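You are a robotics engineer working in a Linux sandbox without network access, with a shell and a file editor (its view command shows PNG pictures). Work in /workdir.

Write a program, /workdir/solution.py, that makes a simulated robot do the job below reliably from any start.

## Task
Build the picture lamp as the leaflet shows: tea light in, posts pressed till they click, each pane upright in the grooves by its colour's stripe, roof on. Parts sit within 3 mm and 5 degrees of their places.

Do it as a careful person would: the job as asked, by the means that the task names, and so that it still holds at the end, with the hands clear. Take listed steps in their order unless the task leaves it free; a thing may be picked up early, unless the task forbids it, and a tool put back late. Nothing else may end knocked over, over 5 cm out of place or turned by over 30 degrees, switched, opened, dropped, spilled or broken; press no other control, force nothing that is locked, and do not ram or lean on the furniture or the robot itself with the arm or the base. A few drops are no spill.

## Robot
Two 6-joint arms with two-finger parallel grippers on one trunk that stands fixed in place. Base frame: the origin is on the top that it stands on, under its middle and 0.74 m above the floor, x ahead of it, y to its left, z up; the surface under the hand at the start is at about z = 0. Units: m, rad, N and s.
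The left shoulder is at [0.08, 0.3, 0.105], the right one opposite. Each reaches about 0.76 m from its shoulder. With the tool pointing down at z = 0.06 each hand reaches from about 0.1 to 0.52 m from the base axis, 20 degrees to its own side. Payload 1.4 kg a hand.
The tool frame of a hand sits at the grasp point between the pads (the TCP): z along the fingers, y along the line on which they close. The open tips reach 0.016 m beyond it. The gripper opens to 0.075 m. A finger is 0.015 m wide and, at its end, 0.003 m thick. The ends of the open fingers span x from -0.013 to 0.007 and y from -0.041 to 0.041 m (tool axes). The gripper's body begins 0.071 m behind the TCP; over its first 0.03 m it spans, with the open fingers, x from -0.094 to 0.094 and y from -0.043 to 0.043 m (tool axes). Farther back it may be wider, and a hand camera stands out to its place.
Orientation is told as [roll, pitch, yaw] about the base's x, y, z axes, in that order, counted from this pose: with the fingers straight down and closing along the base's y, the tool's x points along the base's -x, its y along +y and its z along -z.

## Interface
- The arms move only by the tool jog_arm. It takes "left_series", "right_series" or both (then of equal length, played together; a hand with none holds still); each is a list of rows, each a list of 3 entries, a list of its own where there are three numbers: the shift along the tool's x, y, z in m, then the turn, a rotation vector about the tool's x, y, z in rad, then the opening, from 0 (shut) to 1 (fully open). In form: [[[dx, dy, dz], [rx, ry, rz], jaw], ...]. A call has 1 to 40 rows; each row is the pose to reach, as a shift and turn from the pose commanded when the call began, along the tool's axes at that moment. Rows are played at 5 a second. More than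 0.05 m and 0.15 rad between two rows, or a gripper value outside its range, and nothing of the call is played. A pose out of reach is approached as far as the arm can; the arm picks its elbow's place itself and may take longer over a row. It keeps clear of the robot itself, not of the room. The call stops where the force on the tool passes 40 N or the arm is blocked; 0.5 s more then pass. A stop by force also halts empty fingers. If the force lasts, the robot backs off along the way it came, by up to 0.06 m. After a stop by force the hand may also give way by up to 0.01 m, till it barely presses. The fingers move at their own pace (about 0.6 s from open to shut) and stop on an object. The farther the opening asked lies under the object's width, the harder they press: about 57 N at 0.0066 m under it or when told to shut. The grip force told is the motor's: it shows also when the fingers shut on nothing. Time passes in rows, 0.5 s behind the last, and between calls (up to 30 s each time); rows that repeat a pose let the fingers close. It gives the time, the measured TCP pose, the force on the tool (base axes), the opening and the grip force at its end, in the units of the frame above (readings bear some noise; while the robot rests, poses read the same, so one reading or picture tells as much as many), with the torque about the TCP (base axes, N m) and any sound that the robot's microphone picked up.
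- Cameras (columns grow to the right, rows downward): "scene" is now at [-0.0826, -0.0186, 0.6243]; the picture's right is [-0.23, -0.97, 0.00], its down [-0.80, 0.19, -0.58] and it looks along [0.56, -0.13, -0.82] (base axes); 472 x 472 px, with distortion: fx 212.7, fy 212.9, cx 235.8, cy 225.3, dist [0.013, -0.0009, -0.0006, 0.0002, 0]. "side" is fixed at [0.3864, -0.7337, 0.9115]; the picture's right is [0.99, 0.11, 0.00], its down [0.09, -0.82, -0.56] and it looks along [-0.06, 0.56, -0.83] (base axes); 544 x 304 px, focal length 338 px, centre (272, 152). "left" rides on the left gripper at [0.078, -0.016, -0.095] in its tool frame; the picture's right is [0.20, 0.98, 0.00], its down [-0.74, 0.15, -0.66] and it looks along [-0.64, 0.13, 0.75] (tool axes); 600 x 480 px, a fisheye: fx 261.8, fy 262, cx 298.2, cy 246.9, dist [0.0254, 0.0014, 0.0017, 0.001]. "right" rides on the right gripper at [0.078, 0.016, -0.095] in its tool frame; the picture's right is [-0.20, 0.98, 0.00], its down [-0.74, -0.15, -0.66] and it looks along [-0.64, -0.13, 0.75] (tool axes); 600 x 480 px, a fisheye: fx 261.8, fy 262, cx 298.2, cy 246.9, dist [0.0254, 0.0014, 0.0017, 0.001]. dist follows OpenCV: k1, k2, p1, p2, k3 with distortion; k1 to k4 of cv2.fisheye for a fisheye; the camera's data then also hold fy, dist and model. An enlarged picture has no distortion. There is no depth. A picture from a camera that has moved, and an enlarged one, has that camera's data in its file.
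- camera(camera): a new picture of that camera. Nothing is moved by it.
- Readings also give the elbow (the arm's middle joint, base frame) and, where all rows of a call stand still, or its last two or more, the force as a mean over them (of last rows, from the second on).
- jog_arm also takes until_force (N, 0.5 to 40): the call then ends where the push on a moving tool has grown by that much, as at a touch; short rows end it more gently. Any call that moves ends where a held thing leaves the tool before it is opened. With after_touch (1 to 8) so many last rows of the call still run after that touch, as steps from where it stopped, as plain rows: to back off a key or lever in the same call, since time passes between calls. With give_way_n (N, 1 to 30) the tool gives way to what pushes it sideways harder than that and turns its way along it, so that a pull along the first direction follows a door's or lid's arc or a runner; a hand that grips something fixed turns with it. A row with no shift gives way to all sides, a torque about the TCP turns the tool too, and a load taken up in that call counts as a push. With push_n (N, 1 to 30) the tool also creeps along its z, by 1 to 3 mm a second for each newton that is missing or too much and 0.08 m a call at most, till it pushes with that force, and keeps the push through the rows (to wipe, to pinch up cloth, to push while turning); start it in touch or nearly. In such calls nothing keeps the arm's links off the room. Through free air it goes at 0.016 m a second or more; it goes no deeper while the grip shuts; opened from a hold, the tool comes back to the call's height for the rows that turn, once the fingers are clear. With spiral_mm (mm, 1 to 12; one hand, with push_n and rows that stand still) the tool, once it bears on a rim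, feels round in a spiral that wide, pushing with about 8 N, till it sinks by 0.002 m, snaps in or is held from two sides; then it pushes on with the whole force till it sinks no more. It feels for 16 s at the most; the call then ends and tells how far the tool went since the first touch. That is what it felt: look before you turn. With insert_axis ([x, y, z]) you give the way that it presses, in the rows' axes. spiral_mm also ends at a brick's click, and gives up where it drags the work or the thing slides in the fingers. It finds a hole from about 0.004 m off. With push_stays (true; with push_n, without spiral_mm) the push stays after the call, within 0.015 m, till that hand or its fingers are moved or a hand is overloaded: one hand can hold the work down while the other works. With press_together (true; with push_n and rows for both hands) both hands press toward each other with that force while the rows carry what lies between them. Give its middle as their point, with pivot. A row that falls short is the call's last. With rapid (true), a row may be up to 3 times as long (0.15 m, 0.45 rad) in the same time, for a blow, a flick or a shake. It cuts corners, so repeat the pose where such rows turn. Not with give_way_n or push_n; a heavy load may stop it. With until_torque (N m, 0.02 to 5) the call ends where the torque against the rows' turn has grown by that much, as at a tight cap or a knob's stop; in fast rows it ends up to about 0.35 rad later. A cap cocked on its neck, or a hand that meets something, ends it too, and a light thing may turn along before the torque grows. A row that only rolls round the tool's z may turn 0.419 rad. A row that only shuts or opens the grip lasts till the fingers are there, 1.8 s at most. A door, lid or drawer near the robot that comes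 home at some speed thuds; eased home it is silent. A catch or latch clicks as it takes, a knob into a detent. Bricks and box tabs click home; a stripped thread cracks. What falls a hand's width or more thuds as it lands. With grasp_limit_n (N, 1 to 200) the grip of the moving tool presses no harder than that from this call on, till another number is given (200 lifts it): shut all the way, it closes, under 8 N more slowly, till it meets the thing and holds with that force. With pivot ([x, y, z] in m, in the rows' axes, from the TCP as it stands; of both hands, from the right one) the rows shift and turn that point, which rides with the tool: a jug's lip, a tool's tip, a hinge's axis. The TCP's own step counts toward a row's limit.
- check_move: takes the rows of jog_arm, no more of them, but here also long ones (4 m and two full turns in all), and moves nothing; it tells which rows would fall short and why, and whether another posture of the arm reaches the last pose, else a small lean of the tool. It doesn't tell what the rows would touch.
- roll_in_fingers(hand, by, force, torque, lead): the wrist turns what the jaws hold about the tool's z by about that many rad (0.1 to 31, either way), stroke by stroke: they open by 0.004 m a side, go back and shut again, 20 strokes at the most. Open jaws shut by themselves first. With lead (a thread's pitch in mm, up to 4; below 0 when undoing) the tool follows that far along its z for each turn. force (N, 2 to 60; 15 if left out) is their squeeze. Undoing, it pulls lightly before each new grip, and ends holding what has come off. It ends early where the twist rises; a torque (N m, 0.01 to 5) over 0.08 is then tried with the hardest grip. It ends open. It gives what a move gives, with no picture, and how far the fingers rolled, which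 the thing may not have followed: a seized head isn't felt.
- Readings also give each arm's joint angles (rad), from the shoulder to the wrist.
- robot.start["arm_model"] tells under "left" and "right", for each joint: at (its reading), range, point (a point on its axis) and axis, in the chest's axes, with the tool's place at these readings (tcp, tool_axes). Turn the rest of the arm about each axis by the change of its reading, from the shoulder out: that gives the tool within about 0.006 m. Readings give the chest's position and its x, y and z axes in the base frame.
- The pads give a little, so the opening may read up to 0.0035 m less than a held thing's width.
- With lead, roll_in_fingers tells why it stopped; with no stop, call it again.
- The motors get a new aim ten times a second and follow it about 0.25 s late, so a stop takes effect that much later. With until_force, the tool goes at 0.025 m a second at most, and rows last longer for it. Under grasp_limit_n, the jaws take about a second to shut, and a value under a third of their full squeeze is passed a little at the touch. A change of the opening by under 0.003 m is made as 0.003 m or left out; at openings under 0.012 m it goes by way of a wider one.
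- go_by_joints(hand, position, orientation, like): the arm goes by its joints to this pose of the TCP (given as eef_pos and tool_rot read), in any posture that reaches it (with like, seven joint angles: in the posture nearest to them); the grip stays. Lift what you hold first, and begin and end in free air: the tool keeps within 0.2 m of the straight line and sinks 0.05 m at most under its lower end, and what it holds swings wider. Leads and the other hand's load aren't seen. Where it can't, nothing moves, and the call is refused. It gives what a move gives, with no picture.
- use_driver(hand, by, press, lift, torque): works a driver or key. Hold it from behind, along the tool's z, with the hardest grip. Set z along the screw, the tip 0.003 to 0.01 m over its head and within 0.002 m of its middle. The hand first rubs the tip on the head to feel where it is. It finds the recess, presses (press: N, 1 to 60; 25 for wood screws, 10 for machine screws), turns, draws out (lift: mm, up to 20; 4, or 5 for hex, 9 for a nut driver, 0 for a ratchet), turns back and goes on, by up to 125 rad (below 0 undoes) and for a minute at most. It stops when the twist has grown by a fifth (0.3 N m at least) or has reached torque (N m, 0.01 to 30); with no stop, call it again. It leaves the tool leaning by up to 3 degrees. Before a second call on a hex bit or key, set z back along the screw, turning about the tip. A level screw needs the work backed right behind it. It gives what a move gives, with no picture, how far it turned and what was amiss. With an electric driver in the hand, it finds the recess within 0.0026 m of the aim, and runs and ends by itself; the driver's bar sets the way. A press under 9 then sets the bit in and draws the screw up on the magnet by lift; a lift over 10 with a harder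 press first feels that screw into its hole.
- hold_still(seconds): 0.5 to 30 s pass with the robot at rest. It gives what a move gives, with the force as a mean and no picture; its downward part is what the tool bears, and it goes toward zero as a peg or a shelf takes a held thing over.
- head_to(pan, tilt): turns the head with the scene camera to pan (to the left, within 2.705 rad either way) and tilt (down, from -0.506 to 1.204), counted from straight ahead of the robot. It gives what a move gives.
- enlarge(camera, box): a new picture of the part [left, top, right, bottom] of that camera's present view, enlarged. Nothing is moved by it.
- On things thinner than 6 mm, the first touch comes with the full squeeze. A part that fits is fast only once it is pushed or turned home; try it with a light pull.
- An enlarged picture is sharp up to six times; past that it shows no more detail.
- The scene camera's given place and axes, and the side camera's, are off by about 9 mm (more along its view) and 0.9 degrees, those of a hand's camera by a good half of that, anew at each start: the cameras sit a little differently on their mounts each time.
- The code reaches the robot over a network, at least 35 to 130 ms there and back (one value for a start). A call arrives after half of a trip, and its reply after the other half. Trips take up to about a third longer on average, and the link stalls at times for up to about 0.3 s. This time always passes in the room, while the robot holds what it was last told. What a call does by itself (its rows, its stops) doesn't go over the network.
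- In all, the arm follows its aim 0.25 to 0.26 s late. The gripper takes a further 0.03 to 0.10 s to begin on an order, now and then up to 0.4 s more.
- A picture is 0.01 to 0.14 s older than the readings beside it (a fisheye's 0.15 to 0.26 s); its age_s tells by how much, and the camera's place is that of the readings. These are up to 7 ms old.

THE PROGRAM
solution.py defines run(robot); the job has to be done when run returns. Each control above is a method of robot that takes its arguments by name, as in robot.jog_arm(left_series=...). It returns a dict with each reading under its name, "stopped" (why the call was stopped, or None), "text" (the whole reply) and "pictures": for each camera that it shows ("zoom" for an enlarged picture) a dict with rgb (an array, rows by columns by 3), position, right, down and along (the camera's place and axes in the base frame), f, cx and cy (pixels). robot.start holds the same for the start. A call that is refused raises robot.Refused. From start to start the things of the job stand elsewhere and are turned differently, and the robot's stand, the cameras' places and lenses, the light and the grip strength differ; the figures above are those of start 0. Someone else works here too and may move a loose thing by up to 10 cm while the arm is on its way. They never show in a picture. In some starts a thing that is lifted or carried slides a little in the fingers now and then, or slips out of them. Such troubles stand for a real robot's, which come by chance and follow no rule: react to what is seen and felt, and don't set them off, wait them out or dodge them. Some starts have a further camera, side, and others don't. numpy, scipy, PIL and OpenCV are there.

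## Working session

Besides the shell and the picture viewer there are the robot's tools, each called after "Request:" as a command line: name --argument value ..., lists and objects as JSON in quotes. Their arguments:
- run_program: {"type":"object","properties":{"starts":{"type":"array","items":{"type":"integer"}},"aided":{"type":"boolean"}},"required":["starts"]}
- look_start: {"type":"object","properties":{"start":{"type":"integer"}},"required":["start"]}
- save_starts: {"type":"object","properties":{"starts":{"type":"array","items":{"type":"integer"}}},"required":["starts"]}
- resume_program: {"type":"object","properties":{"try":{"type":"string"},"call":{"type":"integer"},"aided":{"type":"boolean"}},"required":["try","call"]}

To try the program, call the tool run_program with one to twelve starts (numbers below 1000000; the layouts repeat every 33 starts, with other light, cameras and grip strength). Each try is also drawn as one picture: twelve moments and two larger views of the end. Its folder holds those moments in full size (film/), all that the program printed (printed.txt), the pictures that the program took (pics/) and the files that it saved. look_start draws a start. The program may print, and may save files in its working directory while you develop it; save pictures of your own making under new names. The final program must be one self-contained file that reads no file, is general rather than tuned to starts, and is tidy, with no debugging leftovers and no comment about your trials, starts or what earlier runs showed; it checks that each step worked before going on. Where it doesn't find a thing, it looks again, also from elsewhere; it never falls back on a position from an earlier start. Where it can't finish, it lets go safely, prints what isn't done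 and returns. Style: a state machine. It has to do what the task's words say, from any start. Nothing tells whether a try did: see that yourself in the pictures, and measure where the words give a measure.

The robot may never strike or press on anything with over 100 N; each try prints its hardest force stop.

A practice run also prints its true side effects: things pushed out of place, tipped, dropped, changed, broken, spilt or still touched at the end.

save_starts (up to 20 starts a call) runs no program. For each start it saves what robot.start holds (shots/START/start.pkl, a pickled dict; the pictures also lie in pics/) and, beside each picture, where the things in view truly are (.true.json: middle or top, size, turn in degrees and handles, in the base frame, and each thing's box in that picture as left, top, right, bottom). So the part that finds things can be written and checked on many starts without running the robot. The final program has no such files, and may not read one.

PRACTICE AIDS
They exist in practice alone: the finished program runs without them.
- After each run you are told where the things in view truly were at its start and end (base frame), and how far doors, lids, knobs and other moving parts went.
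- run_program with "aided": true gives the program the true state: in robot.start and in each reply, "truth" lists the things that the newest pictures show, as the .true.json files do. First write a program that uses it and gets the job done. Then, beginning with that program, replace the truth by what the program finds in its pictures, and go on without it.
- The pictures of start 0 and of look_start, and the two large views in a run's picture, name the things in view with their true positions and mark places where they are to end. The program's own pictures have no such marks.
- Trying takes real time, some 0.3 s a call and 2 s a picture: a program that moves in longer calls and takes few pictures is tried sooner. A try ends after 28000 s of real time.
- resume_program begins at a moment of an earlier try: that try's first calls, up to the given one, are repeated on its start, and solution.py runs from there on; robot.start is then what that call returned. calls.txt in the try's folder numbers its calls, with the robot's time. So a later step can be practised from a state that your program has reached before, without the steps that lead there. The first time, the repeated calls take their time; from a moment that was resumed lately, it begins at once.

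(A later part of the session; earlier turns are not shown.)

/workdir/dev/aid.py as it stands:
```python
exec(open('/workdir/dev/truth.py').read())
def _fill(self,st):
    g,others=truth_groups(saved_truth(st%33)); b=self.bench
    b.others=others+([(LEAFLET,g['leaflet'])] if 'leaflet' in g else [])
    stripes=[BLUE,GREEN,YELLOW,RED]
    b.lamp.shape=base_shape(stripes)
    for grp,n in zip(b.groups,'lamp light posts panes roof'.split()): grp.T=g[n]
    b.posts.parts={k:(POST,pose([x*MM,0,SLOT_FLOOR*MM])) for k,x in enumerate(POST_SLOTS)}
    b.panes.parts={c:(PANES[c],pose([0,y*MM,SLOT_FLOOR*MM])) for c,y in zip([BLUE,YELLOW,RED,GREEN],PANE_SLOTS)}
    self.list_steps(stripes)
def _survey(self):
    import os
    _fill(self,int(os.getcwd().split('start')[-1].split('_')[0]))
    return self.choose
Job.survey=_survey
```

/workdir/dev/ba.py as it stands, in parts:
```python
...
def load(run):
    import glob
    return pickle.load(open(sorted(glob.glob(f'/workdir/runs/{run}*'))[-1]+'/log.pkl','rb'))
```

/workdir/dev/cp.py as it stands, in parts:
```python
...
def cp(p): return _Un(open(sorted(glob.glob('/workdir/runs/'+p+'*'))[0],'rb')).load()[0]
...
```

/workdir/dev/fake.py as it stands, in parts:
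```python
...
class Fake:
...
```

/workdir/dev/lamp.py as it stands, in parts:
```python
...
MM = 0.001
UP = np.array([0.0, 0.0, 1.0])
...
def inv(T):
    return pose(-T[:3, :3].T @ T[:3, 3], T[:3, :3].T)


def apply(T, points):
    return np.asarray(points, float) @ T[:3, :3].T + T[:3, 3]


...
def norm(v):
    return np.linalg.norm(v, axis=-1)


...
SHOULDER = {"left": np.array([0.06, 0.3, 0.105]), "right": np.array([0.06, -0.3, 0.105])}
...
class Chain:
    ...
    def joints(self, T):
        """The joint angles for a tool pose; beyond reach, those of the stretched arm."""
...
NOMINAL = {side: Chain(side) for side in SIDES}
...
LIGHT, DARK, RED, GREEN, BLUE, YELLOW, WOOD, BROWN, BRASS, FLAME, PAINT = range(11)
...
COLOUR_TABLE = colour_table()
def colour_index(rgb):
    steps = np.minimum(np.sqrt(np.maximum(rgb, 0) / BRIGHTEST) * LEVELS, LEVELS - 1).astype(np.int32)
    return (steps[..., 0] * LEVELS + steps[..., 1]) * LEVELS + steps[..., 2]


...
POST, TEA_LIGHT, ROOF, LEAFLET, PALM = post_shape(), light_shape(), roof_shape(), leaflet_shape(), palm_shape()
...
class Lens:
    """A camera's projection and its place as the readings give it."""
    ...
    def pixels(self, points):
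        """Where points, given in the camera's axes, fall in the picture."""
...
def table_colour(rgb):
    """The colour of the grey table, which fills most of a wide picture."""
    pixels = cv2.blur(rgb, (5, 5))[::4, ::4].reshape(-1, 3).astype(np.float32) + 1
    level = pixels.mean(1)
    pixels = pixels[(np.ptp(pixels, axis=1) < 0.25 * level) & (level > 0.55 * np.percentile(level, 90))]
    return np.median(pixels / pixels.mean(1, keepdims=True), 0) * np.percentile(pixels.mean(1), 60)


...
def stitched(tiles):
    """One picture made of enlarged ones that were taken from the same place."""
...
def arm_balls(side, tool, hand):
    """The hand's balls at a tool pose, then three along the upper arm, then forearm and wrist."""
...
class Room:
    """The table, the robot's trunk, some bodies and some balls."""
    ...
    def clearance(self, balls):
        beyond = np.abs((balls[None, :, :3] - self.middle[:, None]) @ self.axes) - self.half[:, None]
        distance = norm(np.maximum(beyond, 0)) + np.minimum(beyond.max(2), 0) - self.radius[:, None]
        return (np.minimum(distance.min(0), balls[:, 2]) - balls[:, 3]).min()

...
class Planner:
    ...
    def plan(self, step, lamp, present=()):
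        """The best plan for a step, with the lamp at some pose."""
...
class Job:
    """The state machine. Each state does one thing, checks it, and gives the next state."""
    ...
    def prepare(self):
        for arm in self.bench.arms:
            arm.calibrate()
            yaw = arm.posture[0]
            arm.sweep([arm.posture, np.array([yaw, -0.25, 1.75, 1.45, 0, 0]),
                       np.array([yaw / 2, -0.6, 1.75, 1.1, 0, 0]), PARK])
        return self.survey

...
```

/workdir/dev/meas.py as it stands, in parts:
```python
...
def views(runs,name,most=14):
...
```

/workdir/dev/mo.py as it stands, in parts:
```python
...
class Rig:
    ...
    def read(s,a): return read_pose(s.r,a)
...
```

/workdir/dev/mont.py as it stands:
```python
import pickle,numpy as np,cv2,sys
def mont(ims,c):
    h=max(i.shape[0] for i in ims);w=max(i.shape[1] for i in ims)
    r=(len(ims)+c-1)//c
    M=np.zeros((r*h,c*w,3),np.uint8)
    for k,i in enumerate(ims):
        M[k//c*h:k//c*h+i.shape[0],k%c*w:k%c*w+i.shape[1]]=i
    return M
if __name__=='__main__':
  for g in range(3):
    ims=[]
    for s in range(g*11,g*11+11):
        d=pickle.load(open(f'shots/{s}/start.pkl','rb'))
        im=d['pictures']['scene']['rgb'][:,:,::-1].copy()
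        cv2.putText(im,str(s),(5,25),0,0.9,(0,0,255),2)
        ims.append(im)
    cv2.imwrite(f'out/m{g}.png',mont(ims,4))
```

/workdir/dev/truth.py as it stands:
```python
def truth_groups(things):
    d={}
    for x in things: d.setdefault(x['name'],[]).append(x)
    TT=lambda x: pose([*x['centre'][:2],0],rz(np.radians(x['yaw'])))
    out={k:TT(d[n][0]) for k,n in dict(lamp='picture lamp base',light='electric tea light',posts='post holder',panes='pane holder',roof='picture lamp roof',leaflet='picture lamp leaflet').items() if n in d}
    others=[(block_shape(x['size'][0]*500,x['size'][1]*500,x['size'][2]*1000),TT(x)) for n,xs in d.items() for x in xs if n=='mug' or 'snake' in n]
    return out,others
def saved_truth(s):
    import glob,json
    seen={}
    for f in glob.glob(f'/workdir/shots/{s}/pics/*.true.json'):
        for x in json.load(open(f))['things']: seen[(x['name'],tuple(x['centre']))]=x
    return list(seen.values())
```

```bash
cd /workdir && cat > /tmp/v.py <<'EOF'
__name__='x'; exec(open('/workdir/dev/fake.py').read())
for st in (14,15,20,16):
    r=Fake(st); job=r.job=Job(r); r.state='prepare'; job.prepare(); r.log=[]; _fill(job,st); true=job.bench.others; job.bench.others=[]; state=job.choose
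    while state: r.state=state.__name__; n=len(r.log); state=state(); r.log[n:]=[(*l[:3],l[3]+' '+job.plan.step.name) for l in r.log[n:]]
    for shape,T in true:
        for i in range(len(shape.blocks)):
            room=Room([(shape,T)])
            for f in ('middle','axes','half','radius'): setattr(room,f,getattr(room,f)[i:i+1])
            room.middle=room.middle+UP; L=r.log
            c=[room.clearance(arm_balls(a,X,h)+[0,0,1,0]) for a,X,h,s in L]; k=np.argmin(c)
            if c[k]<.07:
                balls=arm_balls(*L[k][:3]); j=np.argmin([room.clearance(b[None]+[0,0,1,0]) for b in balls])
                print(st,L[k][0],L[k][3],'leaflet%d'%i if shape is LEAFLET else (shape.high-shape.low),T[:2,3],'min %.0f'%(c[k]*1000),'ball',j-len(L[k][2]),balls[j],'q',NOMINAL[L[k][0]].joints(L[k][1]))
for st in range(33):
    g,o=truth_groups(saved_truth(st))
    print(st,[('plant' if s.high[2]>.2 else 'mug',T[:2,3].round(2).tolist(),int(1000*min(norm((T-X)[:2,3]) for k,X in g.items() if k!='leaflet'))) for s,T in o if min(norm((T[:3,3]-S)[:2]) for S in SHOULDER.values())<.45],end='; ')
EOF
python3 /tmp/v.py | sed 's/[0-9]* \[\]; //g'; python3 -c "
import cv2,glob,numpy as np
ims=[cv2.imread(f'/workdir/shots/{s}/pics/000_scene.png') for s in (14,0)]
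cv2.imwrite('/workdir/out/a.png',np.hstack(ims))"
```

```text
14 right reach red pane [0.17 0.17 0.5 ] [ 0.1  -0.56] min -34 ball 2 [ 0.03 -0.47  0.29  0.06] q [ 1.4  -0.8   2.25  1.12  0.7   0.79]
14 right release red pane leaflet0 [ 0.51 -0.18] min 23 ball -3 [ 0.44 -0.13  0.11  0.02] q [ 0.5   0.6   1.24  0.98 -0.82 -1.14]
15 right reach red pane [0.17 0.17 0.5 ] [ 0.09 -0.57] min 37 ball 2 [-0.   -0.39  0.34  0.06] q [ 0.96 -0.49  2.03  1.16  0.3   0.56]
15 left grasp roof leaflet0 [ 0.63 -0.08] min 63 ball -72 [0.71 0.18 0.01 0.  ] q [-0.26  0.86  0.93  0.82 -0.47 -0.65]
20 right take_bearings red pane [0.17 0.17 0.5 ] [ 0.59 -0.32] min 59 ball -61 [ 0.43 -0.25  0.42  0.  ] q [ 0.27 -0.38  1.55  0.55  0.03  0.02]
20 left grasp roof leaflet0 [0.59 0.31] min 19 ball -75 [0.49 0.49 0.01 0.  ] q [ 0.55  0.18  1.91  0.53 -0.01 -0.03]
16 right carry roof leaflet0 [ 0.64 -0.31] min 28 ball -75 [ 0.56 -0.09  0.08  0.  ] q [0.6  0.57 1.08 0.99 0.18 0.31]
0 [('mug', [0.22, 0.55], 437)]; 1 [('plant', [0.18, -0.6], 490)]; 5 [('plant', [0.03, -0.61], 485)]; 7 [('plant', [0.1, -0.57], 403)]; 10 [('plant', [0.18, -0.59], 425)]; 11 [('plant', [0.2, -0.61], 486)]; 13 [('plant', [0.2, -0.61], 436)]; 14 [('plant', [0.1, -0.56], 445)]; 15 [('plant', [0.09, -0.57], 465)]; 21 [('plant', [0.12, -0.59], 569)]; 32 [('plant', [0.13, -0.62], 517)]; 
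```

View /workdir/out/a.png

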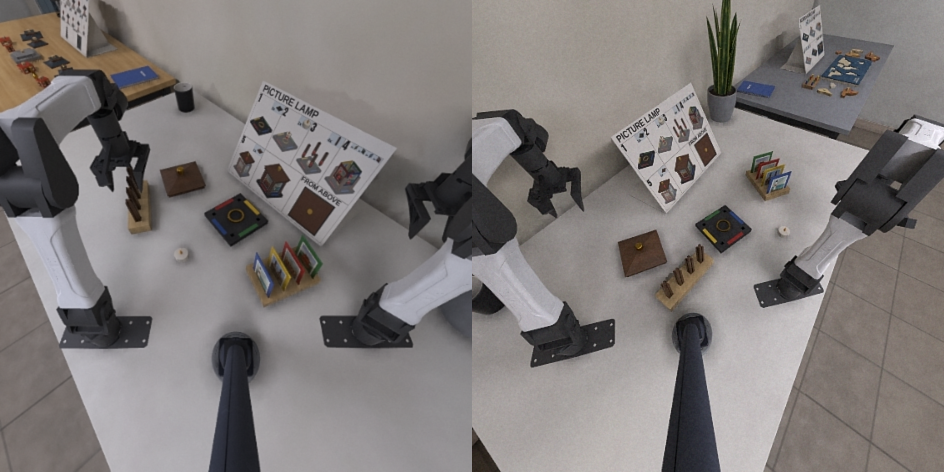

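```bash
cd /workdir; cat > /tmp/v.py <<'EOF'
exec(open('/workdir/dev/cp.py').read()); exec(open('/workdir/dev/truth.py').read())
ims=[]
for s in (33,53,49,65):
    g,_=truth_groups(saved_truth(s%33)); d=pickle.load(open(f'/workdir/runs/028_start{s}/views.pkl','rb')); data=stitched(d['views'][0][2]); L=Lens(data)
    u,v=np.meshgrid(np.arange(-240,240),np.arange(300,-30,-1)); a=np.arctan2(96.5,265)
    P=np.stack([u,-96.5+v*np.sin(a),v*np.cos(a)],-1)*MM
    im=cv2.remap(data['rgb'][:,:,::-1].copy(),L.pixels(apply(inv(L.T)@g['leaflet'],P)).astype('f4'),None,1)
    p=im[:,:,::-1]/table_colour(data['rgb']); m=(COLOUR_TABLE[colour_index(p),BROWN]>.4).astype('u1'); n,lab,st,c=cv2.connectedComponentsWithStats(m)
    for k in np.argsort(-st[:,4])[1:3]: print(s,'u',st[k,0]-240,st[k,0]+st[k,2]-240,'v',300-st[k,1]-st[k,3],300-st[k,1],st[k,4])
    cv2.rectangle(im,(30,18),(450,300),(255,0,255)); ims.append(im)
cv2.imwrite('/workdir/out/a.png',np.vstack([np.hstack(ims[:2]),np.hstack(ims[2:])]))
EOF
python3 /tmp/v.py
```

```text
33 u 52 170 v 30 140 10402
33 u -91 9 v 43 151 5012
53 u 80 184 v 20 126 9889
53 u -62 35 v 34 138 4775
49 u 71 183 v 12 120 10286
49 u -78 21 v 28 133 4933
65 u 77 179 v 19 126 9909
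65 u -65 33 v 36 141 4919
```

View /workdir/out/a.png

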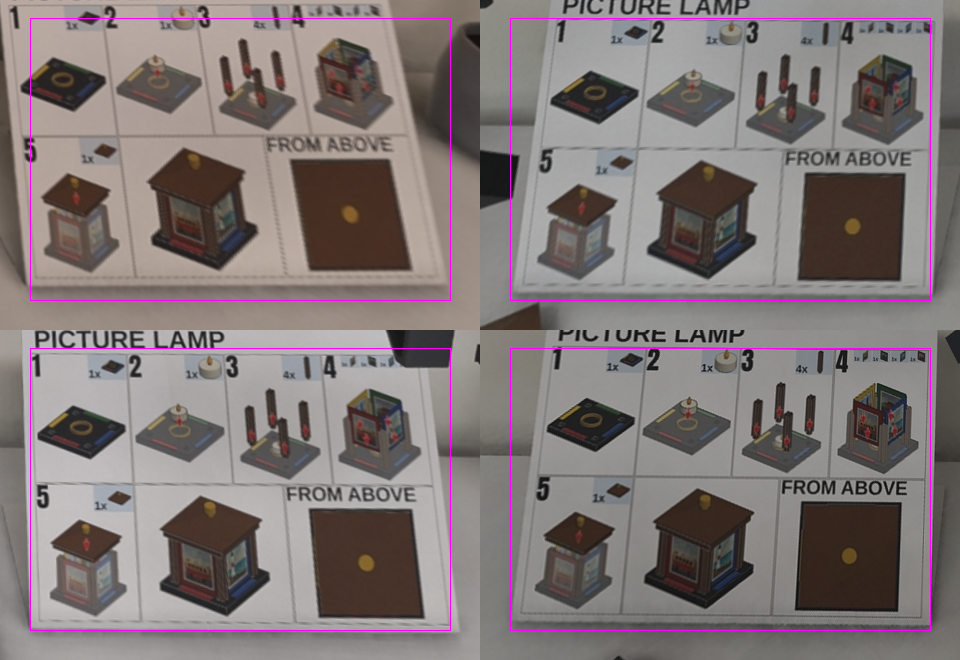

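```bash
cd /workdir && sed -i 's/a=np.arctan2(96.5,265)/a=np.radians(29)/; s/(30,18),(450,300)/(30,0),(450,300)/' /tmp/v.py && python3 /tmp/v.py
```

```text
33 u 73 176 v 27 129 9928
33 u -76 23 v 39 140 4858
53 u 78 179 v 18 121 9616
53 u -71 28 v 32 133 4710
49 u 80 184 v 11 116 10060
49 u -73 29 v 26 128 4893
65 u 75 177 v 18 120 9572
65 u -74 27 v 33 134 4784
```

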